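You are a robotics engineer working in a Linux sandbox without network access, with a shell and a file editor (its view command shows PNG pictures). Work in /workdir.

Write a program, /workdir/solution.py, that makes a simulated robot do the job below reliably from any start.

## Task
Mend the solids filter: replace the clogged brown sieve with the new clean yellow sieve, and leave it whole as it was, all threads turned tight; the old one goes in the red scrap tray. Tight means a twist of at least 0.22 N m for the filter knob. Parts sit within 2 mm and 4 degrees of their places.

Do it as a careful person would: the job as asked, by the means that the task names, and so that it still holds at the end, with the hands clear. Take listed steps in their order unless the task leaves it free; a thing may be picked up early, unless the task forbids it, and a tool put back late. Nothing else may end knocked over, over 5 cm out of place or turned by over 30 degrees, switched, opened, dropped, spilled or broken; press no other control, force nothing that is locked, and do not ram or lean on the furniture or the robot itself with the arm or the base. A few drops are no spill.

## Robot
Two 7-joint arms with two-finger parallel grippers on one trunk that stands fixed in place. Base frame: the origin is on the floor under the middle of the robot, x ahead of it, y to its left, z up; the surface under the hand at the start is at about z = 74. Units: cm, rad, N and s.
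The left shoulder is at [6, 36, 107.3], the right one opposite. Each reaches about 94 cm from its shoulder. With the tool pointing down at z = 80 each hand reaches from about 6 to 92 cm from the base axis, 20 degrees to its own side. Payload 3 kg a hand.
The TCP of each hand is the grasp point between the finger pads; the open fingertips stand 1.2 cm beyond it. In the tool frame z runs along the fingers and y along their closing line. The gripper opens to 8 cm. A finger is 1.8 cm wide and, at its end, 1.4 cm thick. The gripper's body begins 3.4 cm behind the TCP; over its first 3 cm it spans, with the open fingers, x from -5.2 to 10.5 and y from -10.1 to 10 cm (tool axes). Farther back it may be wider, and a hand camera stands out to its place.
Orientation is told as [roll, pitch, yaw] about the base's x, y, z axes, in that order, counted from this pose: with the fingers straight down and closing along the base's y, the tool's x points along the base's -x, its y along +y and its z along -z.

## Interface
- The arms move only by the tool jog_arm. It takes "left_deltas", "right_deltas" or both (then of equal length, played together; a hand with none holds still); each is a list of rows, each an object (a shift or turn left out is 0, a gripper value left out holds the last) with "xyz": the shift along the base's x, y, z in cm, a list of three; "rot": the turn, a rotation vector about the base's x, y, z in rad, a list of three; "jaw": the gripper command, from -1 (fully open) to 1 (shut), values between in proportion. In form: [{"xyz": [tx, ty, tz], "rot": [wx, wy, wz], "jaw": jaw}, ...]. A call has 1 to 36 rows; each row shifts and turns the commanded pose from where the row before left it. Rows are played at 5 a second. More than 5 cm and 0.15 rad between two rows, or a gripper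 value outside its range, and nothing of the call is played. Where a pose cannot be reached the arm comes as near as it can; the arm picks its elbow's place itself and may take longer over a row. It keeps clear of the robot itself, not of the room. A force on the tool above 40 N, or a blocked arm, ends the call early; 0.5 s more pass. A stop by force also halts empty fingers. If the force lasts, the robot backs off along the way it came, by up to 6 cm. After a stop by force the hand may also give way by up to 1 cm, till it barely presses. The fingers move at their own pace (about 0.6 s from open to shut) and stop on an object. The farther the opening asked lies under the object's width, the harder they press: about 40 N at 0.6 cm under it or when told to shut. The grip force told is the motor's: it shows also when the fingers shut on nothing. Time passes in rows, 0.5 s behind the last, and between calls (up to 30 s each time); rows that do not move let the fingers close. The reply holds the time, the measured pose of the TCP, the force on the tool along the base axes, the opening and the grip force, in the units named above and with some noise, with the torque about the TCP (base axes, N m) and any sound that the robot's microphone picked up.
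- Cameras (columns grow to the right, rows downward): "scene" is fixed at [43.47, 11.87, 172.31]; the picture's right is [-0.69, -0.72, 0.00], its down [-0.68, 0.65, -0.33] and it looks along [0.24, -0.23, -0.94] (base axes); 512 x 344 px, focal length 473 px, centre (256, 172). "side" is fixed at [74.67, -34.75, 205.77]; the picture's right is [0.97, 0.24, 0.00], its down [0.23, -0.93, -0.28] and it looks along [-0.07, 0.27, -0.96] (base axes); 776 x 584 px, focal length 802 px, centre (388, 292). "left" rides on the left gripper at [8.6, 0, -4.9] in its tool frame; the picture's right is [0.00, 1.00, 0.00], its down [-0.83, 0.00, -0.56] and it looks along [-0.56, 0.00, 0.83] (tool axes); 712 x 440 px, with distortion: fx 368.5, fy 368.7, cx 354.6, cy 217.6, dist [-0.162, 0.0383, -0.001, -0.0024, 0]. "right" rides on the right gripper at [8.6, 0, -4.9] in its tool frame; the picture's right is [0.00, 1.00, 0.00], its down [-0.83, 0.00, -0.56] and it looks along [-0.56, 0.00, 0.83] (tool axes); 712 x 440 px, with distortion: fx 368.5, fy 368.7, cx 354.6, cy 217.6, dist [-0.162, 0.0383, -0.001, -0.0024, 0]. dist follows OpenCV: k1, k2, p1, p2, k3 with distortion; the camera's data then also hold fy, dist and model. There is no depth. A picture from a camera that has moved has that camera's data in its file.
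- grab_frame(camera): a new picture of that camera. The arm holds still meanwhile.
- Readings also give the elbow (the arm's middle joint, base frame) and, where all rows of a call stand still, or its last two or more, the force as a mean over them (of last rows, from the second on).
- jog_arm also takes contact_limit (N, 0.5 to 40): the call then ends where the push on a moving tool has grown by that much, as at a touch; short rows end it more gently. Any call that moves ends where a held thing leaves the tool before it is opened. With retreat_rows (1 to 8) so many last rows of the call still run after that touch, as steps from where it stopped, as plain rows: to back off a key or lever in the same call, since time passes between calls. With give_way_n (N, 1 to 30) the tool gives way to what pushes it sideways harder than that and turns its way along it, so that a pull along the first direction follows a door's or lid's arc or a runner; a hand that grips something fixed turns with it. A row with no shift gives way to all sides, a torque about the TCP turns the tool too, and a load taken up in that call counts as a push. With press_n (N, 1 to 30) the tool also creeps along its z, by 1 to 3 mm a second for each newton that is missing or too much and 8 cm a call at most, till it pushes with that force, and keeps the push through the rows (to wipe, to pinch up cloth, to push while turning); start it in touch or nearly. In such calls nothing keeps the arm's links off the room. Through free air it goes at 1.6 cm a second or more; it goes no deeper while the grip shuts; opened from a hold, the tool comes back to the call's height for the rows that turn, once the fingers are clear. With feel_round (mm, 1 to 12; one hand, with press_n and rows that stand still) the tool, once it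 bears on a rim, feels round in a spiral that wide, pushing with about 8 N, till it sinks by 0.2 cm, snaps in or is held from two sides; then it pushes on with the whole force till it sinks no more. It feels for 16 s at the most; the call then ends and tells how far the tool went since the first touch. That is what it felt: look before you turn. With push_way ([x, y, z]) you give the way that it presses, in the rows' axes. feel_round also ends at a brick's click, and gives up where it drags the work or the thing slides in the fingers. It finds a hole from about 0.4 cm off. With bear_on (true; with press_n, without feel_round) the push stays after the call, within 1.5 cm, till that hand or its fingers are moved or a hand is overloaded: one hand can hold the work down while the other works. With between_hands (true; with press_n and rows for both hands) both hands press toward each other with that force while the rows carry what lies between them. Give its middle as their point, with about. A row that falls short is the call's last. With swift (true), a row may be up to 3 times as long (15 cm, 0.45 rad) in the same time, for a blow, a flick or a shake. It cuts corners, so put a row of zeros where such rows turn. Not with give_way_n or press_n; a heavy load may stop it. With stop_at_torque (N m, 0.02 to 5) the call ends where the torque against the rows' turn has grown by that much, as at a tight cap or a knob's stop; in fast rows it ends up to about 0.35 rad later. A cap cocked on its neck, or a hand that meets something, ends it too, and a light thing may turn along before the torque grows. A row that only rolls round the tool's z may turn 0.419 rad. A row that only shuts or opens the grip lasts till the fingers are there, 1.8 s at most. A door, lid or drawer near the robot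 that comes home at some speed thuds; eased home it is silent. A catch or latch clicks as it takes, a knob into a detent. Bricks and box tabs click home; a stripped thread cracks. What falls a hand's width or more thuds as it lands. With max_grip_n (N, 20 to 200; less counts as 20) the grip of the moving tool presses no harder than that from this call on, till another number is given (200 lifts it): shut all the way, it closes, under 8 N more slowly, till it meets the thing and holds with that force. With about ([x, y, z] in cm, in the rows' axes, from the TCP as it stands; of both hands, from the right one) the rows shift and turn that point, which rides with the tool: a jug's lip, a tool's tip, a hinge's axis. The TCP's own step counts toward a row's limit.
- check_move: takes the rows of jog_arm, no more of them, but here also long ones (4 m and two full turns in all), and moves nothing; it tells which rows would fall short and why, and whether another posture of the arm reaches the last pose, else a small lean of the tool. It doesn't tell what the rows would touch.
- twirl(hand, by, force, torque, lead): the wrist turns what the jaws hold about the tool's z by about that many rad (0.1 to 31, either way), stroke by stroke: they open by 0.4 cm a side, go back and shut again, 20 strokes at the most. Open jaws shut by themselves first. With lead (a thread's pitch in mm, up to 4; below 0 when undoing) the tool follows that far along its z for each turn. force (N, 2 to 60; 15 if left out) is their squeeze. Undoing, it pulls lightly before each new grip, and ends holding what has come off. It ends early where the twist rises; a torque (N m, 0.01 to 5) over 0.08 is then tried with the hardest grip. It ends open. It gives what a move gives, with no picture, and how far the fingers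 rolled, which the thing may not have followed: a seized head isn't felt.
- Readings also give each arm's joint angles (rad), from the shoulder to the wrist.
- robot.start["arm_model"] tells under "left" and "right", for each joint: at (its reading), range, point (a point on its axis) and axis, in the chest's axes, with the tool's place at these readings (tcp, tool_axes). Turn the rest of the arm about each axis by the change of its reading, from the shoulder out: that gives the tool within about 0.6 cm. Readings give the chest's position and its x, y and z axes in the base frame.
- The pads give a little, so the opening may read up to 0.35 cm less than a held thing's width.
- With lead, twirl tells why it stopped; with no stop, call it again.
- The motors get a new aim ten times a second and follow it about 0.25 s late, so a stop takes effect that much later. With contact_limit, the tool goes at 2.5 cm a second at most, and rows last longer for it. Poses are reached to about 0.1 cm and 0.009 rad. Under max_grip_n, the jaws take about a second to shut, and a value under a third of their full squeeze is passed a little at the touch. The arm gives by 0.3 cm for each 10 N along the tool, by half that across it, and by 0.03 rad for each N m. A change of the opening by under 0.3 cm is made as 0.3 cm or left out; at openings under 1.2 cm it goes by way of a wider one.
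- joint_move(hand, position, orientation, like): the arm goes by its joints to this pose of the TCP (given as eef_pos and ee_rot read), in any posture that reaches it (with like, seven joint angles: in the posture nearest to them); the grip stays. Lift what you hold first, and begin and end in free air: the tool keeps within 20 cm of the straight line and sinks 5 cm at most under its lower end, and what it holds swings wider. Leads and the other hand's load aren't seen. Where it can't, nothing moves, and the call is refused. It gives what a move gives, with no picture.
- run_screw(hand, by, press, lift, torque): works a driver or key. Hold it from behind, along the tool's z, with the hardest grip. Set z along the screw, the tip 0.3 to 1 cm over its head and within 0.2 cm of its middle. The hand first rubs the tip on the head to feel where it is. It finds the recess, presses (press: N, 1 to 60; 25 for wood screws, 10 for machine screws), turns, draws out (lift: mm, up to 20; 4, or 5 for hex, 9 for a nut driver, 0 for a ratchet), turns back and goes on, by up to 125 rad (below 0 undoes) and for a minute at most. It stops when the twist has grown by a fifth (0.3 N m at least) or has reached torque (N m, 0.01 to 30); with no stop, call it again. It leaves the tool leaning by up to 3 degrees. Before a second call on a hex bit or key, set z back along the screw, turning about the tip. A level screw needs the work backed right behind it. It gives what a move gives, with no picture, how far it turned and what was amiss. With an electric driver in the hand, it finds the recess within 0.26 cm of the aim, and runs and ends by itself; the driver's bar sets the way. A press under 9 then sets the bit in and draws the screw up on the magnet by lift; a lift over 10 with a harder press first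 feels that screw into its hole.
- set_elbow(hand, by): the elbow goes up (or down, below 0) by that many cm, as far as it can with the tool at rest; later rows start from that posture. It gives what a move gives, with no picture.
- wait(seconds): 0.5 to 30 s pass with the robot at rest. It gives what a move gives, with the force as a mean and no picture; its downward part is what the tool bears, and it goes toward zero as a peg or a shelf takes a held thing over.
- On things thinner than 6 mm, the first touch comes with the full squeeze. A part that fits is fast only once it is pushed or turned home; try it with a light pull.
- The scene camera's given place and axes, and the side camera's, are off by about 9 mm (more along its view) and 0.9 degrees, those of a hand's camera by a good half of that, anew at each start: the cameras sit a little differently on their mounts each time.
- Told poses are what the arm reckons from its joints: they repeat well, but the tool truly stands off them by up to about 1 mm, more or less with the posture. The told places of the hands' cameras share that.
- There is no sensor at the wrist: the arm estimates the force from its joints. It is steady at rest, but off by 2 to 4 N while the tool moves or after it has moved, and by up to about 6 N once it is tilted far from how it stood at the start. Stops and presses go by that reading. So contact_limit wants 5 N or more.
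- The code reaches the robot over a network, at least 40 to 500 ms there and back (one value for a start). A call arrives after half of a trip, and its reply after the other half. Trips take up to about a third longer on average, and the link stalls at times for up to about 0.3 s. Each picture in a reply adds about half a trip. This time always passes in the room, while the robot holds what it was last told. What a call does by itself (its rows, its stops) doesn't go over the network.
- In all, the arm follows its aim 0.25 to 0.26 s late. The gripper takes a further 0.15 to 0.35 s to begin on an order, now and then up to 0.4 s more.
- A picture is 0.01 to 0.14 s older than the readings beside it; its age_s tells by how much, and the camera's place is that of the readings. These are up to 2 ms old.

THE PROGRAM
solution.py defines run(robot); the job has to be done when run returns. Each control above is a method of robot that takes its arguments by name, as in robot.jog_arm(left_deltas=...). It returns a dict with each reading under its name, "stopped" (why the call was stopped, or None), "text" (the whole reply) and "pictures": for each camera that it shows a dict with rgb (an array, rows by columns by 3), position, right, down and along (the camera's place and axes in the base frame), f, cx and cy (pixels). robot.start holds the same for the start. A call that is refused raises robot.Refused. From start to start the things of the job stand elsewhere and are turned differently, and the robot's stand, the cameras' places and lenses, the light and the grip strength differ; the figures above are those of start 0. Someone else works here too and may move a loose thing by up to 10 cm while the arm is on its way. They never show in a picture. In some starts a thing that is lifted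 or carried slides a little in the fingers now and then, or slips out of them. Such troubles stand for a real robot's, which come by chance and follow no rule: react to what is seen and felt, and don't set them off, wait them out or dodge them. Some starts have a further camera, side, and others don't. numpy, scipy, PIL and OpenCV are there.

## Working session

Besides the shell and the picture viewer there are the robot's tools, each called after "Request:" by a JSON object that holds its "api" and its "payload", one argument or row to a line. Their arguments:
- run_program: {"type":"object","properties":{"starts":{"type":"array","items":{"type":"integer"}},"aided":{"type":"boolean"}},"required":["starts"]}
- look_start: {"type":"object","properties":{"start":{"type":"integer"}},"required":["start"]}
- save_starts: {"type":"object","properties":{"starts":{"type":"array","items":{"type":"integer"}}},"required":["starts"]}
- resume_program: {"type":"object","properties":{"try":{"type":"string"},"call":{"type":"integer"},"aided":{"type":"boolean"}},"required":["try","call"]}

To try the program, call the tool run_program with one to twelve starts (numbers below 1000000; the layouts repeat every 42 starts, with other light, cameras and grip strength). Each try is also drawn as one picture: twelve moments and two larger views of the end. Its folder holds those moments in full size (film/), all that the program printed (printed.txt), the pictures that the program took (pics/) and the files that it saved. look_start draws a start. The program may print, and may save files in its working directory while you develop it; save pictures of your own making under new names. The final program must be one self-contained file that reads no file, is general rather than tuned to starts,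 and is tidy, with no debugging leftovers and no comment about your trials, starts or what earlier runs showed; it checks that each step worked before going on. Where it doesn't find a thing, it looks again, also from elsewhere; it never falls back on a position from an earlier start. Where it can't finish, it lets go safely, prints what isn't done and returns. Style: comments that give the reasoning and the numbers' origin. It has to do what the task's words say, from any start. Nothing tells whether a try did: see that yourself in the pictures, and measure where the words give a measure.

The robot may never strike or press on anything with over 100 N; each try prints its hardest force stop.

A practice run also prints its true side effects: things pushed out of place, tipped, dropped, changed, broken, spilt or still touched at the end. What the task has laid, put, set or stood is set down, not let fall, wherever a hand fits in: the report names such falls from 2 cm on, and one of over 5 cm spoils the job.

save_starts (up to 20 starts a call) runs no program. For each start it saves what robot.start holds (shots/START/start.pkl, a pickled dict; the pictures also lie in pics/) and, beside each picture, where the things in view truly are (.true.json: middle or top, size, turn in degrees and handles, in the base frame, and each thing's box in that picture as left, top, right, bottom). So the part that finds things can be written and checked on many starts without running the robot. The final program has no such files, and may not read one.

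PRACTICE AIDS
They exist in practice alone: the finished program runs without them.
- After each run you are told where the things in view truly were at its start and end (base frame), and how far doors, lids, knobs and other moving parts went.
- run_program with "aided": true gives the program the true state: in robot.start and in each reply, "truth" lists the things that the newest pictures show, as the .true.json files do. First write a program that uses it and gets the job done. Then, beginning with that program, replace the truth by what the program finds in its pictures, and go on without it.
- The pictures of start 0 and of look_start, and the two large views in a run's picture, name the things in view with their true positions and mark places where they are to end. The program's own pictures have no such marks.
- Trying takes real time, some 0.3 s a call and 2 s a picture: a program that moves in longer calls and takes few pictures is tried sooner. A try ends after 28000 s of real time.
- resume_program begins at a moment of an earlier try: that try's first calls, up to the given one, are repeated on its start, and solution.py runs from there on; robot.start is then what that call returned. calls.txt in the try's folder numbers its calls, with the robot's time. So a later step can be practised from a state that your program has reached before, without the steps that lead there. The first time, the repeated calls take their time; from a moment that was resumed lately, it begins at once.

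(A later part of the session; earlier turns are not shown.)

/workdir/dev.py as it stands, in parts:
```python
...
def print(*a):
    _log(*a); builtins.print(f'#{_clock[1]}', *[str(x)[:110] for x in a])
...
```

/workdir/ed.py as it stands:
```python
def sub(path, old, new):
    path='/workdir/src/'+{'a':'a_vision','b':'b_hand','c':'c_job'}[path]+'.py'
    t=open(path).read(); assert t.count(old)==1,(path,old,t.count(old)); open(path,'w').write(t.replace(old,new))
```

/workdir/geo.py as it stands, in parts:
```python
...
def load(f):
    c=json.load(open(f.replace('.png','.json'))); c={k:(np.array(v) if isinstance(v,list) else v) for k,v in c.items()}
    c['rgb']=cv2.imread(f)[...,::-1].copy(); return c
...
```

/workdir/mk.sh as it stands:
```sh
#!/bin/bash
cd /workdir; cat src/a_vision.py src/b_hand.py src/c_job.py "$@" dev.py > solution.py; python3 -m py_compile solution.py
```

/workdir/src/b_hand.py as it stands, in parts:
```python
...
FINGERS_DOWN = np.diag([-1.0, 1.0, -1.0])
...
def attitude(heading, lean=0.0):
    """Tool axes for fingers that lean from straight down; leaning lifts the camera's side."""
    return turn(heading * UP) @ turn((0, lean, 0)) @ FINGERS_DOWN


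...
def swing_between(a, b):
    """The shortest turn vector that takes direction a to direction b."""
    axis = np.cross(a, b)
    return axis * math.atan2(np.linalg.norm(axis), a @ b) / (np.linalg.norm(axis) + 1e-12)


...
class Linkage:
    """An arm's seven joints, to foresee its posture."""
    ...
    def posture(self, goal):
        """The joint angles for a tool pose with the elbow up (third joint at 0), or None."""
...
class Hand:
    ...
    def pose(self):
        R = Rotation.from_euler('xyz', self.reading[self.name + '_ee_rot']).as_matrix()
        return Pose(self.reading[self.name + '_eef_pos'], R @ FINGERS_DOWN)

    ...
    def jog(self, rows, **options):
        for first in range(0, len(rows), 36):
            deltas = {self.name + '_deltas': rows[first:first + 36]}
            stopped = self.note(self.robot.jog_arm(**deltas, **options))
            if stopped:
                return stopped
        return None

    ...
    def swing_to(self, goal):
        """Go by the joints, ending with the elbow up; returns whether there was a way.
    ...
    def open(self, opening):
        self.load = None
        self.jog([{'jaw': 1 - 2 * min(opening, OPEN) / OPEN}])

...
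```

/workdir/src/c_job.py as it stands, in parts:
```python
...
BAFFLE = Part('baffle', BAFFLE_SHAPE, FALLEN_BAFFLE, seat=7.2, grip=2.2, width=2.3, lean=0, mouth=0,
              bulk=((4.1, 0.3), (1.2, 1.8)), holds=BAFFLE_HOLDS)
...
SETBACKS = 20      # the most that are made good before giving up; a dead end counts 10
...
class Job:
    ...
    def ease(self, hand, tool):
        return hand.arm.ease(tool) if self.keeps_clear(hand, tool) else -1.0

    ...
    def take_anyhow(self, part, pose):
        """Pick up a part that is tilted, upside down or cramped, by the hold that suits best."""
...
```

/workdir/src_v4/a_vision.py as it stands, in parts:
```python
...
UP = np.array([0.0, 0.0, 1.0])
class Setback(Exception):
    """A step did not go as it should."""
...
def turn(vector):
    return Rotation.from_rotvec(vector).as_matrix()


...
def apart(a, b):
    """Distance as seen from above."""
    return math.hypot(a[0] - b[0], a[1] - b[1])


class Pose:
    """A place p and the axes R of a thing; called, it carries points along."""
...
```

Request:
{"api": "run_program", "payload": {
  "starts": [311,314,315,316,320,321,322],
  "aided": true
}}

```text
start 311: the program ran to its end; ended at 928 s after 476 calls; force stops 0; side effects: none; picture: runs/029_start311/film.png
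truly, at the start (base frame, cm): clean yellow sieve middle [67.4, 20.2, 77.4], turned 141.0 degrees; blue baffle middle [68.1, -11.5, 83.1], turned -90.0 degrees; clear filter lid middle [68.1, -11.5, 84.5], turned -90.0 degrees; filter knob middle [68.1, -11.5, 87.0], turned -90.0 degrees; clogged brown sieve middle [68.1, -11.5, 79.8], turned -90.0 degrees; filter scrap top [65.6, -35.0, 75.4], turned -90.0 degrees; red scrap tray middle [65.6, -35.0, 76.5], turned -90.0 degrees; solids filter bowl middle [68.1, -11.5, 81.2], turned -90.0 degrees; work board middle [71.1, -11.5, 74.8], turned -90.0 degrees
truly, at the end (base frame, cm): clean yellow sieve middle [68.1, -11.5, 79.8], turned 121.0 degrees; blue baffle middle [68.1, -11.5, 83.1], turned -91.0 degrees; clear filter lid middle [68.1, -11.5, 84.5], turned -88.0 degrees; filter knob middle [68.1, -11.5, 87.0], turned 180.0 degrees; clogged brown sieve middle [65.6, -35.0, 77.8], turned -130.0 degrees; filter scrap top [65.6, -35.0, 75.4], turned -90.0 degrees
#134 Setback: PRACTICE DROP of the knob.
#233 Setback: PRACTICE DROP of the lid.
#476 The filter is mended.
#476 real s 1323 sim s 927.5 elbow (np.float64(52.0), 'left', 431)

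start 314: the program ran to its end; ended at 909 s after 496 calls; force stops 0; side effects: filter old sieve was dropped, not set down; picture: runs/029_start314/film.png
truly, at the start (base frame, cm): clean yellow sieve middle [51.2, 23.7, 77.4], turned -153.0 degrees; blue baffle middle [63.1, 3.5, 83.1], turned -90.0 degrees; clear filter lid middle [63.1, 3.5, 84.5], turned -90.0 degrees; filter knob middle [63.1, 3.5, 87.0], turned -90.0 degrees; clogged brown sieve middle [63.1, 3.5, 79.8], turned -90.0 degrees; filter scrap top [60.6, -20.0, 75.4], turned -90.0 degrees; red scrap tray middle [60.6, -20.0, 76.5], turned -90.0 degrees; solids filter bowl middle [63.1, 3.5, 81.2], turned -90.0 degrees; work board middle [66.1, 3.5, 74.8], turned -90.0 degrees
truly, at the end (base frame, cm): clean yellow sieve middle [63.0, 3.5, 79.8], turned 178.0 degrees; blue baffle middle [63.1, 3.5, 83.1], turned 179.0 degrees; clear filter lid middle [63.1, 3.5, 84.5], turned -88.0 degrees; filter knob middle [63.1, 3.5, 87.0], turned 161.0 degrees; clogged brown sieve middle [60.7, -20.1, 77.8], turned -105.0 degrees; filter scrap top [60.6, -20.1, 75.4], turned -90.0 degrees
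#182 Setback: PRACTICE DROP of the baffle.
#273 Setback: PRACTICE DROP of the brown sieve.
#324 Setback: the tray is not where it was.
#496 The filter is mended.
#496 real s 1177 sim s 908.6 elbow (np.float64(44.2), 'right', 496)

start 315: the program ran to its end; ended at 1112 s after 547 calls; force stops 0; side effects: none; picture: runs/029_start315/film.png
truly, at the start (base frame, cm): clean yellow sieve middle [68.1, 12.8, 77.4], turned -112.0 degrees; blue baffle middle [68.1, -11.5, 83.1], turned -90.0 degrees; clear filter lid middle [68.1, -11.5, 84.5], turned -90.0 degrees; filter knob middle [68.1, -11.5, 87.0], turned -90.0 degrees; clogged brown sieve middle [68.1, -11.5, 79.8], turned -90.0 degrees; filter scrap top [65.6, -35.0, 75.4], turned -90.0 degrees; red scrap tray middle [65.6, -35.0, 76.5], turned -90.0 degrees
truly, at the end (base frame, cm): clean yellow sieve middle [68.1, -11.5, 79.8], turned 4.0 degrees; blue baffle middle [68.1, -11.5, 83.1], turned -90.0 degrees; clear filter lid middle [68.1, -11.5, 84.5], turned -90.0 degrees; filter knob middle [68.1, -11.5, 87.0], turned -62.0 degrees; clogged brown sieve middle [65.7, -35.0, 77.8], turned -125.0 degrees; filter scrap top [65.6, -35.0, 75.4], turned -90.0 degrees
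#125 Setback: PRACTICE DROP of the knob.
#261 Setback: PRACTICE DROP of the yellow sieve.
#547 The filter is mended.
#547 real s 1547 sim s 1112.3 elbow (np.float64(52.4), 'left', 238)

start 316: the program ran to its end; ended at 974 s after 483 calls; force stops 0; side effects: none; picture: runs/029_start316/film.png
truly, at the start (base frame, cm): clean yellow sieve middle [74.7, 12.3, 77.4], turned -175.0 degrees; blue baffle middle [73.1, -11.5, 83.1], turned -90.0 degrees; clear filter lid middle [73.1, -11.5, 84.5], turned -90.0 degrees; filter knob middle [73.1, -11.5, 87.0], turned -90.0 degrees; clogged brown sieve middle [73.1, -11.5, 79.8], turned -90.0 degrees; filter scrap top [70.6, -35.0, 75.4], turned -90.0 degrees; red scrap tray middle [70.6, -35.0, 76.5], turned -90.0 degrees; solids filter bowl middle [73.1, -11.5, 81.2], turned -90.0 degrees; work board middle [76.1, -11.5, 74.8], turned -90.0 degrees
truly, at the end (base frame, cm): clean yellow sieve middle [73.0, -11.5, 79.8], turned 10.0 degrees; blue baffle middle [73.1, -11.5, 83.1], turned -90.0 degrees; clear filter lid middle [73.1, -11.5, 84.5], turned -91.0 degrees; filter knob middle [73.1, -11.5, 87.0], turned -83.0 degrees; clogged brown sieve middle [70.7, -35.0, 77.8], turned 49.0 degrees; filter scrap top [70.6, -35.0, 75.4], turned -90.0 degrees
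#213 Setback: PRACTICE DROP of the brown sieve.
#296 Setback: PRACTICE DROP of the yellow sieve.
#483 The filter is mended.
#483 real s 1348 sim s 973.5 elbow (np.float64(52.0), 'left', 464)

start 320: the program ran to its end; ended at 2389 s after 832 calls; force stops 0; side effects: filter old sieve on the floor; filter old sieve was dropped, not set down; picture: runs/029_start320/film.png
truly, at the start (base frame, cm): clean yellow sieve middle [59.3, 28.6, 77.4], turned -39.0 degrees; blue baffle middle [68.1, -1.5, 83.1], turned -90.0 degrees; clear filter lid middle [68.1, -1.5, 84.5], turned -90.0 degrees; filter knob middle [68.1, -1.5, 87.0], turned -90.0 degrees; clogged brown sieve middle [68.1, -1.5, 79.8], turned -90.0 degrees; filter scrap top [65.6, -25.0, 75.4], turned -90.0 degrees; red scrap tray middle [65.6, -25.0, 76.5], turned -90.0 degrees; solids filter bowl middle [68.1, -1.5, 81.2], turned -90.0 degrees; work board middle [71.1, -1.5, 74.8], turned -90.0 degrees
truly, at the end (base frame, cm): clean yellow sieve middle [59.3, 28.6, 77.4], turned -39.0 degrees; blue baffle middle [46.6, 13.5, 74.9], turned -89.0 degrees; clear filter lid middle [46.6, -4.5, 75.6], turned -89.0 degrees; filter knob middle [50.7, 5.7, 74.8], turned -17.0 degrees; clogged brown sieve middle [33.8, 44.0, 2.4], turned 110.0 degrees; filter scrap top [65.6, -25.0, 75.4], turned -90.0 degrees
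#136 Setback: PRACTICE DROP of the knob.
#242 Setback: PRACTICE DROP of the brown sieve.
#551 Setback: the brown sieve was not found within reach.
#830 Setback: the brown sieve was not found within reach.
#832 Not done: the brown sieve is not in the tray; the yellow sieve is not fitted; the baffle is not fitted; the li
#832 real s 2933 sim s 2388.4 elbow (np.float64(42.1), 'left', 694)

start 321: the program ran to its end; ended at 2080 s after 883 calls; force stops 0; side effects: filter old sieve on the floor; filter old sieve was dropped, not set down; picture: runs/029_start321/film.png
truly, at the start (base frame, cm): clean yellow sieve middle [58.5, 29.7, 77.4], turned -142.0 degrees; blue baffle middle [68.1, 3.5, 83.1], turned -90.0 degrees; clear filter lid middle [68.1, 3.5, 84.5], turned -90.0 degrees; filter knob middle [68.1, 3.5, 87.0], turned -90.0 degrees; clogged brown sieve middle [68.1, 3.5, 79.8], turned -90.0 degrees; filter scrap top [65.6, -20.0, 75.4], turned -90.0 degrees; red scrap tray middle [65.6, -20.0, 76.5], turned -90.0 degrees; solids filter bowl middle [68.1, 3.5, 81.2], turned -90.0 degrees
truly, at the end (base frame, cm): clean yellow sieve middle [58.5, 29.7, 77.4], turned -142.0 degrees; blue baffle middle [46.6, -14.5, 74.9], turned -89.0 degrees; clear filter lid middle [46.8, 6.5, 75.6], turned -89.0 degrees; filter knob middle [46.7, -5.6, 74.8], turned 176.0 degrees; clogged brown sieve middle [57.2, 51.2, 2.5], turned 80.0 degrees; filter scrap top [65.6, -20.0, 75.4], turned -90.0 degrees
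#210 Setback: the brown sieve has slipped out of the fingers.
#248 Setback: PRACTICE DROP of the brown sieve.
#538 Setback: the brown sieve was not found within reach.
#881 Setback: the brown sieve was not found within reach.
#883 Not done: the brown sieve is not in the tray; the yellow sieve is not fitted; the baffle is not fitted; the li
#883 real s 2707 sim s 2079.8 elbow (np.float64(44.2), 'right', 347)

start 322: the program ran to its end; ended at 974 s after 501 calls; force stops 0; side effects: none; picture: runs/029_start322/film.png
truly, at the start (base frame, cm): clean yellow sieve middle [78.8, 22.5, 77.4], turned 29.0 degrees; blue baffle middle [78.1, -1.5, 83.1], turned -90.0 degrees; clear filter lid middle [78.1, -1.5, 84.5], turned -90.0 degrees; filter knob middle [78.1, -1.5, 87.0], turned -90.0 degrees; clogged brown sieve middle [78.1, -1.5, 79.8], turned -90.0 degrees; filter scrap top [75.6, -25.0, 75.4], turned -90.0 degrees; red scrap tray middle [75.6, -25.0, 76.5], turned -90.0 degrees
truly, at the end (base frame, cm): clean yellow sieve middle [78.1, -1.6, 79.8], turned 9.0 degrees; blue baffle middle [78.1, -1.5, 83.1], turned -91.0 degrees; clear filter lid middle [78.1, -1.5, 84.5], turned -90.0 degrees; filter knob middle [78.1, -1.5, 87.0], turned -47.0 degrees; clogged brown sieve middle [75.7, -25.0, 77.8], turned -10.0 degrees; filter scrap top [75.6, -25.0, 75.4], turned -90.0 degrees
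#178 Setback: PRACTICE DROP of the brown sieve.
#316 Setback: the yellow sieve has slipped out of the fingers.
#501 The filter is mended.
#501 real s 1379 sim s 974.0 elbow (np.float64(42.1), 'left', 501)
```

```bash
cd /workdir; for p in 311:431 315:238 316:464; do s=${p%:*}; n=${p#*:}; echo == $s; awk -v n=$n '{match($0,/#[0-9]+/); k=substr($0,RSTART+1,RLENGTH-1)+0} k>=n-14 && k<=n+1' runs/029_start$s/log.txt | grep -v "TRUE\|search\|find_in" | cut -c1-190 | tail -5; grep -c "leant" runs/029_start$s/log.txt; done; python3 - <<'E'
import pickle, numpy as np
exec(open('src/a_vision.py').read()+open('src/b_hand.py').read())
st=pickle.load(open('shots/3/start.pkl','rb')); print(st['left_elbow'],st['left_eef_pos'],st['left_joint angles'], st['chest position'])
a=Linkage(st['arm_model']['left'],st['chest position']); print(a.points.round(1)); print(a.axes.round(2)); print(a.range.round(2))
def elbow(q):
    link=Pose((0,0,0))
    for point,axis,R in list(zip(a.points,a.axes,turn(a.axes*(q-a.at)[:,None])))[:3]: link=link@Pose(point-R@point,R)
    return link(a.points[3])
for p in[(31,30.6,110.3),(31,27,110),(35,27,110),(38,27,112),(46,0,100),(68,20,80),(68,20,94),(46,8,76),(55,30,94)]:
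    for R in(attitude(0),):
        q=a.posture(Pose(p,R)); print(p,q.round(2),elbow(q).round(1))
E
```

```text
== 311
 682.7 #428    feel [ 0.    0.   -3.54] 0.30 7 -> False | at [46.51, 6.51, 75.23] [0.002, -0.002, -0.003] F[1.5, 2.3, 3.3] T[-0.15, 0.16, 0.08] w6.36
 684.5 #429    shut -> None | at [46.48, 6.52, 75.21] [0.0, 0.0, 0.004] F[0.1, 3.2, 1.5] T[-0.15, 0.0, 0.06] w3.67
 684.5 #429   close_on knob <[46.51  6.49 73.95] y0.126 t0.000> <[46.51  6.49 75.25] y0.000 t3.142> -> None 
 685.8 #430  > fit_on
 685.8 #430   > thread_on [[-1.  0.  0.] [ 0.  1.  0.] [ 0.  0. -1.]]
0
== 315
 343.4 #232    swing_to <[ 63.36 -27.4   94.24] y1.857 t2.562> -> True | at [63.35, -27.43, 94.24] [0.002, 0.581, 1.857] F[-0.7, 2.1, 0.9] T[-0.1, -0.19, 0.2] w3.6
 345.7 #235  > retire
 351.2 #237   swing_to <[ 31.   -30.6  110.29] y0.000 t3.142> -> True | at [30.95, -30.56, 110.29] [-0.002, -0.002, 0.002] F[-2.0, -0.2, 0.2] T[0.06, -0.17, 0.12] w7.96
 352.0 #238  > take_loose yellow sieve
 352.0 #238   > locate yellow sieve 0.58
0
== 316
 754.4 #459   seated view459 knob -> <[ 73.12 -11.4   86.91] y0.258 t0.000> 
 754.4 #459  > tighten
 754.4 #459   > sight_filter 0
 757.6 #463   seated view463 knob -> <[ 73.12 -11.39  86.91] y0.258 t0.000> 
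 760.9 #465   line_up <[ 73.07 -11.35  90.21] y0.000 t3.142> 0.08 -> None | at [73.05, -11.38, 90.16] [0.003, -0.002, 0.0] F[0.6, -0.3, 1.2] T[0.21, -0.21, -0.02] w5.27
0
[8.59, 34.3, 139.82] [51.51, 13.52, 113.79] [0.368, -0.162, 0.086, 2.08, 0.014, 1.223, 0.449] [-0.02, 0.02, 107.31]
[[  6.   36.  107.3]
 [  6.   36.  107.3]
 [  1.2  37.8 138.5]
 [  8.5  34.3 139.8]
 [ 43.6  17.3 134.5]
 [ 43.6  17.3 134.5]
 [ 51.5  13.5 123.8]]
[[ 0.    0.   -1.  ]
 [ 0.36  0.93  0.  ]
 [ 0.15 -0.06 -0.99]
 [ 0.44  0.9   0.01]
 [-0.85  0.41  0.34]
 [ 0.43  0.9   0.  ]
 [ 0.   -0.    1.  ]]
[[-2.86  2.86]
 [-1.73  1.73]
 [-2.86  2.86]
 [ 0.1   3.04]
 [-2.86  2.86]
 [-0.58  3.12]
 [-3.65  2.08]]
(31, 30.6, 110.3) [ 0.21 -1.01 -0.    2.8  -0.    1.36  0.21] [-16.   40.8 131. ]
(31, 27, 110) [ 0.35 -0.97 -0.    2.79 -0.    1.33  0.35] [-14.2  43.3 131.9]
(35, 27, 110) [ 0.3  -0.82 -0.    2.71 -0.    1.25  0.3 ] [-10.7  41.2 134.9]
(38, 27, 112) [ 0.27 -0.72 -0.    2.6  -0.    1.26  0.27] [ -8.1  40.  136.5]
(46, 0, 100) [ 0.73  0.06  0.    2.19 -0.    0.89  0.73] [ 13.4  29.3 138.4]
(68, 20, 80) [ 0.25  0.67  0.    1.85 -0.    0.63  0.25] [ 31.2  29.5 127. ]
(68, 20, 94) [ 0.25  0.42  0.    1.84 -0.    0.88  0.25] [ 25.7  30.9 132.8]
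(46, 8, 76) [0.61 0.48 0.   2.39 0.   0.27 0.61] [ 23.9  23.5 131.6]
(55, 30, 94) [0.12 0.04 0.   2.4  0.   0.71 0.12] [ 15.3  34.9 138.6]
```

```bash
cd /workdir && for s in 311 314 315 316 321 322; do python3 rs.py 29 $s | grep -v "miss " | head -12 | cut -c1-130; done; grep -B7 "tray is not where" runs/029_start314/log.txt | grep "TRUE\|find_in\|search" | cut -c1-170
```

```text
== 311
  134 Setback: PRACTICE DROP of the knob.
  168   knob: <[52.23  1.87 73.98] tilt 4 s0.80 true ('[52.4, 1.9, 74.8]', '0')
  168   take_anyhow
  212   knob: <[46.42  6.5  73.94] tilt 3 s0.82 true ('[46.5, 6.5, 74.8]', '0')
  233 Setback: PRACTICE DROP of the lid.
  254   lid: <[ 48.05 -11.44  73.96] tilt 0 s0.73 true ('[48.1, -11.4, 75.6]', '0')
== 314
  182 Setback: PRACTICE DROP of the baffle.
  203   baffle: <[45.44 -2.53 75.12] tilt 15 s0.82 true ('[45.5, -2.7, 75.9]', '15')
  203   take_anyhow
  248   baffle: <[41.68 15.5  74.1 ] tilt 0 s0.88 true ('[41.6, 15.5, 74.9]', '0')
  273 Setback: PRACTICE DROP of the brown sieve.
  296   brown sieve: <[ 61.67 -21.34  75.37] tilt 0 s0.95 true ('[61.7, -21.4, 77.8]', '0')
  324 Setback: the tray is not where it was.
== 315
  125 Setback: PRACTICE DROP of the knob.
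  147   knob: <[59.89 -5.17 75.07] tilt 2 s0.73 true ('[59.9, -5.1, 75.9]', '4')
  261 Setback: PRACTICE DROP of the yellow sieve.
  348   yellow sieve: <[ 46.82 -43.96  73.95] tilt 0 s0.92 true ('[46.9, -44.0, 76.4]', '0')
  450   take_anyhow
  498   knob: <[46.81  6.33 73.96] tilt 2 s0.82 true ('[46.9, 6.4, 74.8]', '0')
== 316
  213 Setback: PRACTICE DROP of the brown sieve.
  236   brown sieve: <[47.31 -3.77 73.99] tilt 0 s0.98 true ('[47.4, -3.9, 76.4]', '0')
  296 Setback: PRACTICE DROP of the yellow sieve.
  334   yellow sieve: <[45.03  1.48 74.03] tilt 0 s0.99 true ('[45.1, 1.4, 76.4]', '0')
== 321
  210 Setback: the brown sieve has slipped out of the fingers.
  248 Setback: PRACTICE DROP of the brown sieve.
  538 Setback: the brown sieve was not found within reach.
  881 Setback: the brown sieve was not found within reach.
== 322
  178 Setback: PRACTICE DROP of the brown sieve.
  218   brown sieve: <[54.49  2.59 77.85] tilt 90 s0.77 true ('[56.7, 1.8, 77.9]', '90')
  218   take_anyhow
  264   brown sieve: <[ 57.4  -10.86  73.97] tilt 0 s0.98 true ('[57.4, -10.8, 76.4]', '0')
  316 Setback: the yellow sieve has slipped out of the fingers.
  338   yellow sieve: <[78.69 22.21 74.99] tilt 0 s0.98 true ('[78.7, 22.2, 77.4]', '0')
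 492.2 #318    search view318 scrap tray [ 60.7  -19.92  75.02] 4 0.40 -> <[ 59.68 -21.08  75.02] y1.568 t0.000> s0.66 
 492.2 #318   find_in view318 scrap tray [ 60.7  -19.92  75.02] 4 -> <[ 59.68 -21.08  75.02] y1.568 t0.000> 
 498.2 #324        TRUE clogged brown sieve [54.8, -10.4, 89.8] -105.0 0
 498.2 #324     search view324 scrap tray [ 60.7  -19.92  75.02] 16.80 0.40 -> <[ 60.56 -19.99  75.24] y-0.002 t0.000> s1.00 
 498.2 #324    find_in view324 scrap tray [ 60.7  -19.92  75.02] 16.80 -> <[ 60.54 -19.99  75.03] y-0.001 t0.000> 
```

```bash
cd /workdir && cat > e5.py <<'E'
from ed import sub
sub('c', '''            # The fit gives the tilt of a thing as small as the knob only to 0.05 rad.
            if pose.tilt > 0.06 or min(abs(pose.p[2] - z) for z in self.levels) > 0.3:
                return self.take_anyhow(part, pose)
''', '''            # The fit gives the height of the foot and of the rim to 0.15 cm.
            aloft = min(abs(pose.p[2] - level) for level in self.levels)
            if max(aloft, pose.tilt * part.bulk[0][0]) > 0.27:
                return self.take_anyhow(part, pose)
''')
sub('c', '''        while not self.tight:
            try:
''', '''        for _ in range(STEPS):
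            try:
''')
sub('c', '''                clear = self.hand is None
                if setbacks >= SETBACKS or sum(hand.knocks for hand in self.hands) > 2:
                    return
''', '''                clear = self.hand is None
            if self.tight or setbacks >= SETBACKS or sum(hand.knocks for hand in self.hands) > 2:
                return
''')
sub('c', '''TRIES = 4
''', '''TRIES = 4
STEPS = 100        # the job takes 17 when all goes well
''')
E
python3 e5.py
cat > src/d_flip.py <<'E'

# ======== practice only: let knob and baffle fall on their heads ========
_travel = Job.travel; _D = {'knob', 'baffle'}
def _dropping(self, goal, opening=None):
    h = self.hand; part = h.load and h.load.part
    if part and not h.load.askew and part.name in _D and apart(h.pose.p, goal.p) > 10:
        _D.remove(part.name)
        rng = np.random.default_rng(int(h.view.rgb.sum()))
        spot = self.filter.p + (-23, (-7 if part is BAFFLE else 0) * -h.side, 19)
        _travel(self, Pose(spot, attitude(0)))
        a = rng.uniform(.2, .4); z = np.array([0, -h.side * math.cos(a), math.sin(a)])
        R0 = turn(swing_between(-UP, z)) @ FINGERS_DOWN
        Rs = sorted((R0 @ turn(k * math.pi / 2 * UP) for k in range(4)), key=lambda R: abs(R[2, 1]) - .1 * h.arm.ease(Pose(spot, R)))
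        any(h.swing_to(Pose(spot + 2 * UP, R)) for R in Rs[:2]); h.load = None; h.open(8)
        h.jog([{'xyz': [0, 0, 2]}]); h.swing_to(Pose(spot + 8 * UP, attitude(0)))
        raise Setback(f'PRACTICE DROP of the {part.name}')
    return _travel(self, goal, opening)
Job.travel = _dropping
E
./mk.sh src/d_flip.py
```

```text
(no output)
```

Request:
{"api": "run_program", "payload": {
  "starts": [330,331,332,333,334,335],
  "aided": true
}}

```text
start 330: the program ran to its end; ended at 1211 s after 596 calls; force stops 0; side effects: none; picture: runs/030_start330/film.png
truly, at the start (base frame, cm): clean yellow sieve middle [66.0, 21.8, 77.4], turned 104.0 degrees; blue baffle middle [68.1, -6.5, 83.1], turned -90.0 degrees; clear filter lid middle [68.1, -6.5, 84.5], turned -90.0 degrees; filter knob middle [68.1, -6.5, 87.0], turned -90.0 degrees; clogged brown sieve middle [68.1, -6.5, 79.8], turned -90.0 degrees; filter scrap top [65.6, -30.0, 75.4], turned -90.0 degrees; red scrap tray middle [65.6, -30.0, 76.5], turned -90.0 degrees; solids filter bowl middle [68.1, -6.5, 81.2], turned -90.0 degrees; work board middle [71.1, -6.5, 74.8], turned -90.0 degrees
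truly, at the end (base frame, cm): clean yellow sieve middle [68.1, -6.6, 79.8], turned 82.0 degrees; blue baffle middle [68.1, -6.5, 83.1], turned 89.0 degrees; clear filter lid middle [68.2, -6.5, 84.5], turned -91.0 degrees; filter knob middle [68.1, -6.5, 87.0], turned -131.0 degrees; clogged brown sieve middle [65.7, -30.0, 77.8], turned -124.0 degrees; filter scrap top [65.6, -30.0, 75.4], turned -90.0 degrees
#136 Setback: PRACTICE DROP of the knob.
#308 Setback: PRACTICE DROP of the baffle.
#372 Setback: there is no free place for the baffle.
#596 The filter is mended.
#596 real s 1416 sim s 1210.9 elbow (np.float64(47.3), 'left', 591)

start 331: the program ran to its end; ended at 908 s after 453 calls; force stops 0; side effects: none; picture: runs/030_start331/film.png
truly, at the start (base frame, cm): clean yellow sieve middle [80.1, 19.2, 77.4], turned -21.0 degrees; blue baffle middle [78.1, -6.5, 83.1], turned -90.0 degrees; clear filter lid middle [78.1, -6.5, 84.5], turned -90.0 degrees; filter knob middle [78.1, -6.5, 87.0], turned -90.0 degrees; clogged brown sieve middle [78.1, -6.5, 79.8], turned -90.0 degrees; filter scrap top [75.6, -30.0, 75.4], turned -90.0 degrees
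truly, at the end (base frame, cm): 
#119 Setback: PRACTICE DROP of the knob.
#206 Setback: no hand gets at the knob at [ 71.9 -11.8  73.1].
#450 Setback: no hand gets at the knob at [ 66.3 -33.8  75.2].
#453 Not done: the brown sieve is not in the tray; the yellow sieve is not fitted; the baffle is not fitted; the li
#453 real s 1080 sim s 907.5 elbow (np.float64(47.0), 'left', 255)

start 332: the program ran to its end; ended at 485 s after 255 calls; force stops 0; side effects: none; picture: runs/030_start332/film.png
truly, at the start (base frame, cm): clean yellow sieve middle [61.9, 20.2, 77.4], turned 64.0 degrees; blue baffle middle [73.1, 3.5, 83.1], turned -90.0 degrees; clear filter lid middle [73.1, 3.5, 84.5], turned -90.0 degrees; filter knob middle [73.1, 3.5, 87.0], turned -90.0 degrees; clogged brown sieve middle [73.1, 3.5, 79.8], turned -90.0 degrees; filter scrap top [70.6, -20.0, 75.4], turned -90.0 degrees; red scrap tray middle [70.6, -20.0, 76.5], turned -90.0 degrees; solids filter bowl middle [73.1, 3.5, 81.2], turned -90.0 degrees; work board middle [76.1, 3.5, 74.8], turned -90.0 degrees
truly, at the end (base frame, cm): clean yellow sieve middle [61.9, 20.2, 77.4], turned 64.0 degrees; blue baffle middle [73.1, 3.5, 83.1], turned -89.0 degrees; clear filter lid middle [73.1, 3.5, 84.5], turned -89.0 degrees; filter knob middle [49.1, 20.8, 74.8], turned -91.0 degrees; clogged brown sieve middle [73.1, 3.5, 79.8], turned -90.0 degrees; filter scrap top [70.6, -20.0, 75.4], turned -90.0 degrees
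#136 Setback: PRACTICE DROP of the knob.
#235 Setback: no hand gets at the knob at [33.4 -2.5 73.5].
#252 Setback: no hand gets at the knob at [34.  -0.9 72. ].
#255 Not done: the brown sieve is not in the tray; the yellow sieve is not fitted; the baffle is not fitted; the li
#255 real s 609 sim s 485.3 elbow (np.float64(44.0), 'right', 63)

start 333: the program ran to its end; ended at 1017 s after 557 calls; force stops 0; side effects: none; picture: runs/030_start333/film.png
truly, at the start (base frame, cm): clean yellow sieve middle [65.3, 14.9, 77.4], turned 161.0 degrees; blue baffle middle [73.1, -6.5, 83.1], turned -90.0 degrees; clear filter lid middle [73.1, -6.5, 84.5], turned -90.0 degrees; filter knob middle [73.1, -6.5, 87.0], turned -90.0 degrees; clogged brown sieve middle [73.1, -6.5, 79.8], turned -90.0 degrees; filter scrap top [70.6, -30.0, 75.4], turned -90.0 degrees; solids filter bowl middle [73.1, -6.5, 81.2], turned -90.0 degrees; red scrap tray middle [70.6, -30.0, 76.5], turned -90.0 degrees
truly, at the end (base frame, cm): clean yellow sieve middle [73.0, -6.6, 79.8], turned 140.0 degrees; blue baffle middle [73.1, -6.5, 83.1], turned 180.0 degrees; clear filter lid middle [73.1, -6.5, 84.5], turned -81.0 degrees; filter knob middle [73.1, -6.5, 87.0], turned -82.0 degrees; clogged brown sieve middle [70.6, -30.0, 77.8], turned -115.0 degrees; filter scrap top [70.6, -30.0, 75.4], turned -90.0 degrees
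#127 Setback: the knob has slipped out of the fingers.
#258 Setback: PRACTICE DROP of the baffle.
#379 Setback: the yellow sieve has slipped out of the fingers.
#557 The filter is mended.
#557 real s 1194 sim s 1016.5 elbow (np.float64(47.2), 'left', 344)

start 334: the program ran to its end; ended at 979 s after 471 calls; force stops 0; side effects: none; picture: runs/030_start334/film.png
truly, at the start (base frame, cm): clean yellow sieve middle [62.7, 21.5, 77.4], turned 106.0 degrees; blue baffle middle [73.1, -6.5, 83.1], turned -90.0 degrees; clear filter lid middle [73.1, -6.5, 84.5], turned -90.0 degrees; filter knob middle [73.1, -6.5, 87.0], turned -90.0 degrees; clogged brown sieve middle [73.1, -6.5, 79.8], turned -90.0 degrees; filter scrap top [70.6, -30.0, 75.4], turned -90.0 degrees; red scrap tray middle [70.6, -30.0, 76.5], turned -90.0 degrees; solids filter bowl middle [73.1, -6.5, 81.2], turned -90.0 degrees; work board middle [76.1, -6.5, 74.8], turned -90.0 degrees
truly, at the end (base frame, cm): clean yellow sieve middle [73.2, -6.5, 79.8], turned 75.0 degrees; blue baffle middle [73.1, -6.5, 83.1], turned -91.0 degrees; clear filter lid middle [73.1, -6.5, 84.5], turned -87.0 degrees; filter knob middle [73.1, -6.5, 87.0], turned -171.0 degrees; clogged brown sieve middle [70.6, -30.1, 77.8], turned -108.0 degrees; filter scrap top [70.6, -30.0, 75.4], turned -90.0 degrees
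#138 Setback: PRACTICE DROP of the knob.
#202 Setback: PRACTICE DROP of the baffle.
#471 The filter is mended.
#471 real s 1105 sim s 978.8 elbow (np.float64(47.0), 'left', 466)

start 335: the program ran to its end; ended at 805 s after 443 calls; force stops 0; side effects: none; picture: runs/030_start335/film.png
truly, at the start (base frame, cm): clean yellow sieve middle [79.2, 27.6, 77.4], turned 28.0 degrees; blue baffle middle [78.1, 3.5, 83.1], turned -90.0 degrees; clear filter lid middle [78.1, 3.5, 84.5], turned -90.0 degrees; filter knob middle [78.1, 3.5, 87.0], turned -90.0 degrees; clogged brown sieve middle [78.1, 3.5, 79.8], turned -90.0 degrees; filter scrap top [75.6, -20.0, 75.4], turned -90.0 degrees; red scrap tray middle [75.6, -20.0, 76.5], turned -90.0 degrees; solids filter bowl middle [78.1, 3.5, 81.2], turned -90.0 degrees
truly, at the end (base frame, cm): clean yellow sieve middle [78.1, 3.5, 79.8], turned 9.0 degrees; blue baffle middle [78.1, 3.5, 83.1], turned -91.0 degrees; clear filter lid middle [78.1, 3.5, 84.5], turned -91.0 degrees; filter knob middle [78.1, 3.5, 87.0], turned -50.0 degrees; clogged brown sieve middle [75.6, -20.0, 77.8], turned -116.0 degrees; filter scrap top [75.6, -20.0, 75.4], turned -90.0 degrees
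#115 Setback: PRACTICE DROP of the knob.
#185 Setback: PRACTICE DROP of the baffle.
#443 The filter is mended.
#443 real s 979 sim s 805.3 elbow (np.float64(44.1), 'right', 19)
```

```bash
cd /workdir && for s in 330 331 332 333 334 335; do python3 rs.py 30 $s | head -16 | cut -c1-125; done; grep -n "park\|is_bare\|stand_down\|no free" runs/030_start330/log.txt | sed -n '/ #3[3-9][0-9] /p' | cut -c1-120 | head -14; grep "TRUE" runs/030_start330/log.txt | grep "knob\|lid" | awk '{match($0,/#[0-9]+/); k=substr($0,RSTART+1,RLENGTH-1)+0} k<372' | tail -4 | cut -c1-100
```

```text
== 330
  136 Setback: PRACTICE DROP of the knob.
  153   knob: <[54.27 -2.63 74.26] tilt 16 s0.62 true ('[54.0, -2.5, 75.4]', '160')
  153   take_anyhow
  200   knob: <[46.45  5.52 75.58] tilt 178 s0.72 true ('[46.5, 5.4, 77.2]', '174')
  200   take_anyhow
  208   hand_over
  262   knob: <[46.64 -6.61 73.96] tilt 2 s0.88 true ('[46.7, -6.6, 74.8]', '0')
  308 Setback: PRACTICE DROP of the baffle.
  339   baffle: <[40.86  4.38 75.33] tilt 19 s0.93 true ('[40.6, 4.4, 76.1]', '19')
  339   take_anyhow
  372 Setback: there is no free place for the baffle.
  409   baffle: <[ 46.53 -15.55  74.04] tilt 0 s0.90 true ('[46.6, -15.5, 74.9]', '0')
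== 331
  119 Setback: PRACTICE DROP of the knob.
  142   miss  knob [63.76 -4.05 75.79] 0.30  s0.37 true ('[78.1, -6.5, 87.0]', '0')
  160   miss  knob [63.01 -8.01 77.23] 0.30  s0.39 true ('[78.1, -6.5, 87.0]', '0')
  183   miss  knob [ 63.32 -13.35  77.22] 0.30  s0.43 true ('[78.1, -6.5, 87.0]', '0')
  206   knob: <[ 71.86 -11.78  73.11] tilt 64 s0.49 true ('[78.1, -6.5, 87.0]', '0')
  206   take_anyhow
  206 Setback: no hand gets at the knob at [ 71.9 -11.8  73.1].
  230   miss  knob [ 71.68 -22.71  76.62] 0.30  s0.32 true ('[78.1, -6.5, 87.0]', '0')
  246   miss  knob [ 75.94 -11.69  85.23] 0.30  s0.36 true ('[78.1, -6.5, 87.0]', '0')
  263   miss  knob [ 73.25 -23.17  75.5 ] 0.30  s0.34 true ('[78.1, -6.5, 87.0]', '0')
  286   miss  knob [ 75.91 -22.26  76.56] 0.30  s0.32 true ('[78.1, -6.5, 87.0]', '0')
  302   miss  knob [72.56 -8.31 85.58] 0.30  s0.36 true ('[78.1, -6.5, 87.0]', '0')
  313   miss  knob [ 78.47 -12.93  77.57] 0.30  s0.38 true ('[78.1, -6.5, 87.0]', '0')
  335   miss  knob [74.02 -6.27 75.53] 0.30  s0.39 true ('[78.1, -6.5, 87.0]', '0')
  351   miss  knob [74.5  -3.29 86.02] 0.30  s0.42 true ('[78.1, -6.5, 87.0]', '0')
== 332
  136 Setback: PRACTICE DROP of the knob.
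  159   miss  knob [60.15 11.65 75.94] 0.30  s0.26 true ('[49.1, 20.8, 74.8]', '0')
  177   miss  knob [57.82 13.11 77.5 ] 0.30  s0.32 true ('[49.1, 20.8, 74.8]', '0')
  200   miss  knob [58.75  6.31 75.33] 0.30  s0.37 true ('[49.1, 20.8, 74.8]', '0')
  218   miss  knob [57.35 10.4  77.03] 0.30  s0.38 true ('[49.1, 20.8, 74.8]', '0')
  235   knob: <[33.44 -2.46 73.47] tilt 111 s0.49 true ('[49.1, 20.8, 74.8]', '0')
  235   take_anyhow
  235 Setback: no hand gets at the knob at [33.4 -2.5 73.5].
  252   knob: <[34.05 -0.94 71.99] tilt 112 s0.54 true ('[49.1, 20.8, 74.8]', '0')
  252   take_anyhow
  252 Setback: no hand gets at the knob at [34.  -0.9 72. ].
== 333
  127 Setback: the knob has slipped out of the fingers.
  151   knob: <[ 62.56 -11.28  76.67] tilt 178 s0.72 true ('[62.6, -11.2, 75.8]', '180')
  151   take_anyhow
  159   hand_over
  211   knob: <[51.67 -6.65 73.96] tilt 1 s0.81 true ('[51.7, -6.6, 74.8]', '0')
  258 Setback: PRACTICE DROP of the baffle.
  281   baffle: <[48.4  -3.43 75.  ] tilt 14 s0.92 true ('[48.2, -3.3, 75.8]', '14')
  281   take_anyhow
  321   baffle: <[51.56 17.43 73.99] tilt 0 s0.93 true ('[51.5, 17.5, 74.9]', '0')
  379 Setback: the yellow sieve has slipped out of the fingers.
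  408   yellow sieve: <[68.45  5.59 74.96] tilt 0 s0.99 true ('[68.4, 5.6, 77.4]', '0')
== 334
  138 Setback: PRACTICE DROP of the knob.
  155   knob: <[40.5   2.16 74.02] tilt 2 s0.95 true ('[40.5, 2.2, 74.8]', '0')
  202 Setback: PRACTICE DROP of the baffle.
  225   baffle: <[49.54 -7.37 75.05] tilt 15 s0.90 true ('[49.4, -7.6, 75.9]', '15')
  225   take_anyhow
  272   baffle: <[51.63 11.4  74.06] tilt 0 s0.83 true ('[51.6, 11.4, 74.9]', '0')
== 335
  115 Setback: PRACTICE DROP of the knob.
  138   knob: <[54.94 12.   73.97] tilt 1 s0.90 true ('[55.0, 12.0, 74.8]', '0')
  185 Setback: PRACTICE DROP of the baffle.
  206   baffle: <[54.09  7.06 75.08] tilt 16 s0.89 true ('[54.0, 7.3, 75.9]', '16')
  206   take_anyhow
  253   baffle: <[ 56.68 -11.56  74.05] tilt 0 s0.91 true ('[56.7, -11.6, 74.9]', '0')
229: 674.6 #347  > park
255: 674.6 #372  Setback: there is no free place for the baffle.
258: 689.9 #373  > park
261: 699.1 #378   is_bare view378 [ 46.56 -15.54  73.96] 5.10 -> True 
266: 714.3 #387   stand_down [ 46.56 -15.54  73.96] [[ 0.2  -0.98  0.08] [-0.9  -0.22 -0.38] [ 0.39  0.   -0.92]] -> Tru
 443.1 #246       TRUE filter knob [46.7, -6.6, 74.8] -120.0 0
 511.2 #280       TRUE clear filter lid [46.7, 5.4, 93.5] -89.0 0
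 514.9 #283       TRUE clear filter lid [46.6, 5.5, 77.6] -89.0 0
 530.9 #294       TRUE clear filter lid [46.7, 5.5, 75.6] -89.0 0
```

```bash
cd /workdir && sed -n 229,255p runs/030_start330/log.txt | cut -c1-260 | awk 'NR<5'; for r in 27 28 29 30; do python3 rs.py $r | grep " tilt " | sed 's/^ *[0-9]* *//; s/<.*tilt/tilt/; s/true.*, /true /' ; done | awk '{for(i=1;i<=NF;i++) if($i ~ /^s0/) print $i, $0}' | sort | head -9;  for r in 27 28 29 30; do python3 rs.py $r | grep " miss " | grep -o " s0\.[0-9]*"; done | sort | uniq -c | tail -14 | tr '\n' ' '
```

```text
 674.6 #347  > park
 674.6 #348   unreachable right <[ 46.56 -15.54  94.96] y0.000 t3.142> -0.0 right hand would fall short: row 19, 20, 21, 22, 23, 24, 25, 26 (row 19: joint 5, 6 at its end (1 is at the shoulder); short by 0.5 cm and 0.07 rad; another posture of the arm reaches 
 674.6 #349   unreachable right <[ 46.56 -18.54  94.96] y0.000 t3.142> -0.0 right hand would fall short: row 19, 20, 21, 22, 23, 24, 25, 26 (row 19: joint 5, 6 at its end (1 is at the shoulder); short by 0.7 cm and 0.087 rad; another posture of the arm reaches
 674.6 #350   unreachable right <[ 46.56 -21.54  94.96] y0.000 t3.142> -0.0 right hand would fall short: row 20, 21, 22, 23, 24, 25, 26 (row 20: joint 5, 6 at its end (1 is at the shoulder); short by 1.2 cm and 0.122 rad; another posture of the arm reaches the
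s0.49 knob: tilt 111 s0.49 true '0')
s0.49 knob: tilt 64 s0.49 true '0')
s0.51 knob: tilt 96 s0.51 true '0')
s0.54 knob: tilt 112 s0.54 true '0')
s0.54 lid: tilt 10 s0.54 true '9')
s0.56 lid: tilt 180 s0.56 true '0')
s0.58 lid: tilt 9 s0.58 true '9')
s0.62 knob: tilt 16 s0.62 true '160')
s0.65 lid: tilt 0 s0.65 true '0')
      2  s0.49       1  s0.51       1  s0.76       1  s0.80       1  s0.88       2  s0.90       3  s0.92       2  s0.93       1  s0.94       6  s0.95       4  s0.96       5  s0.97       8  s0.98      15  s0.99 
```

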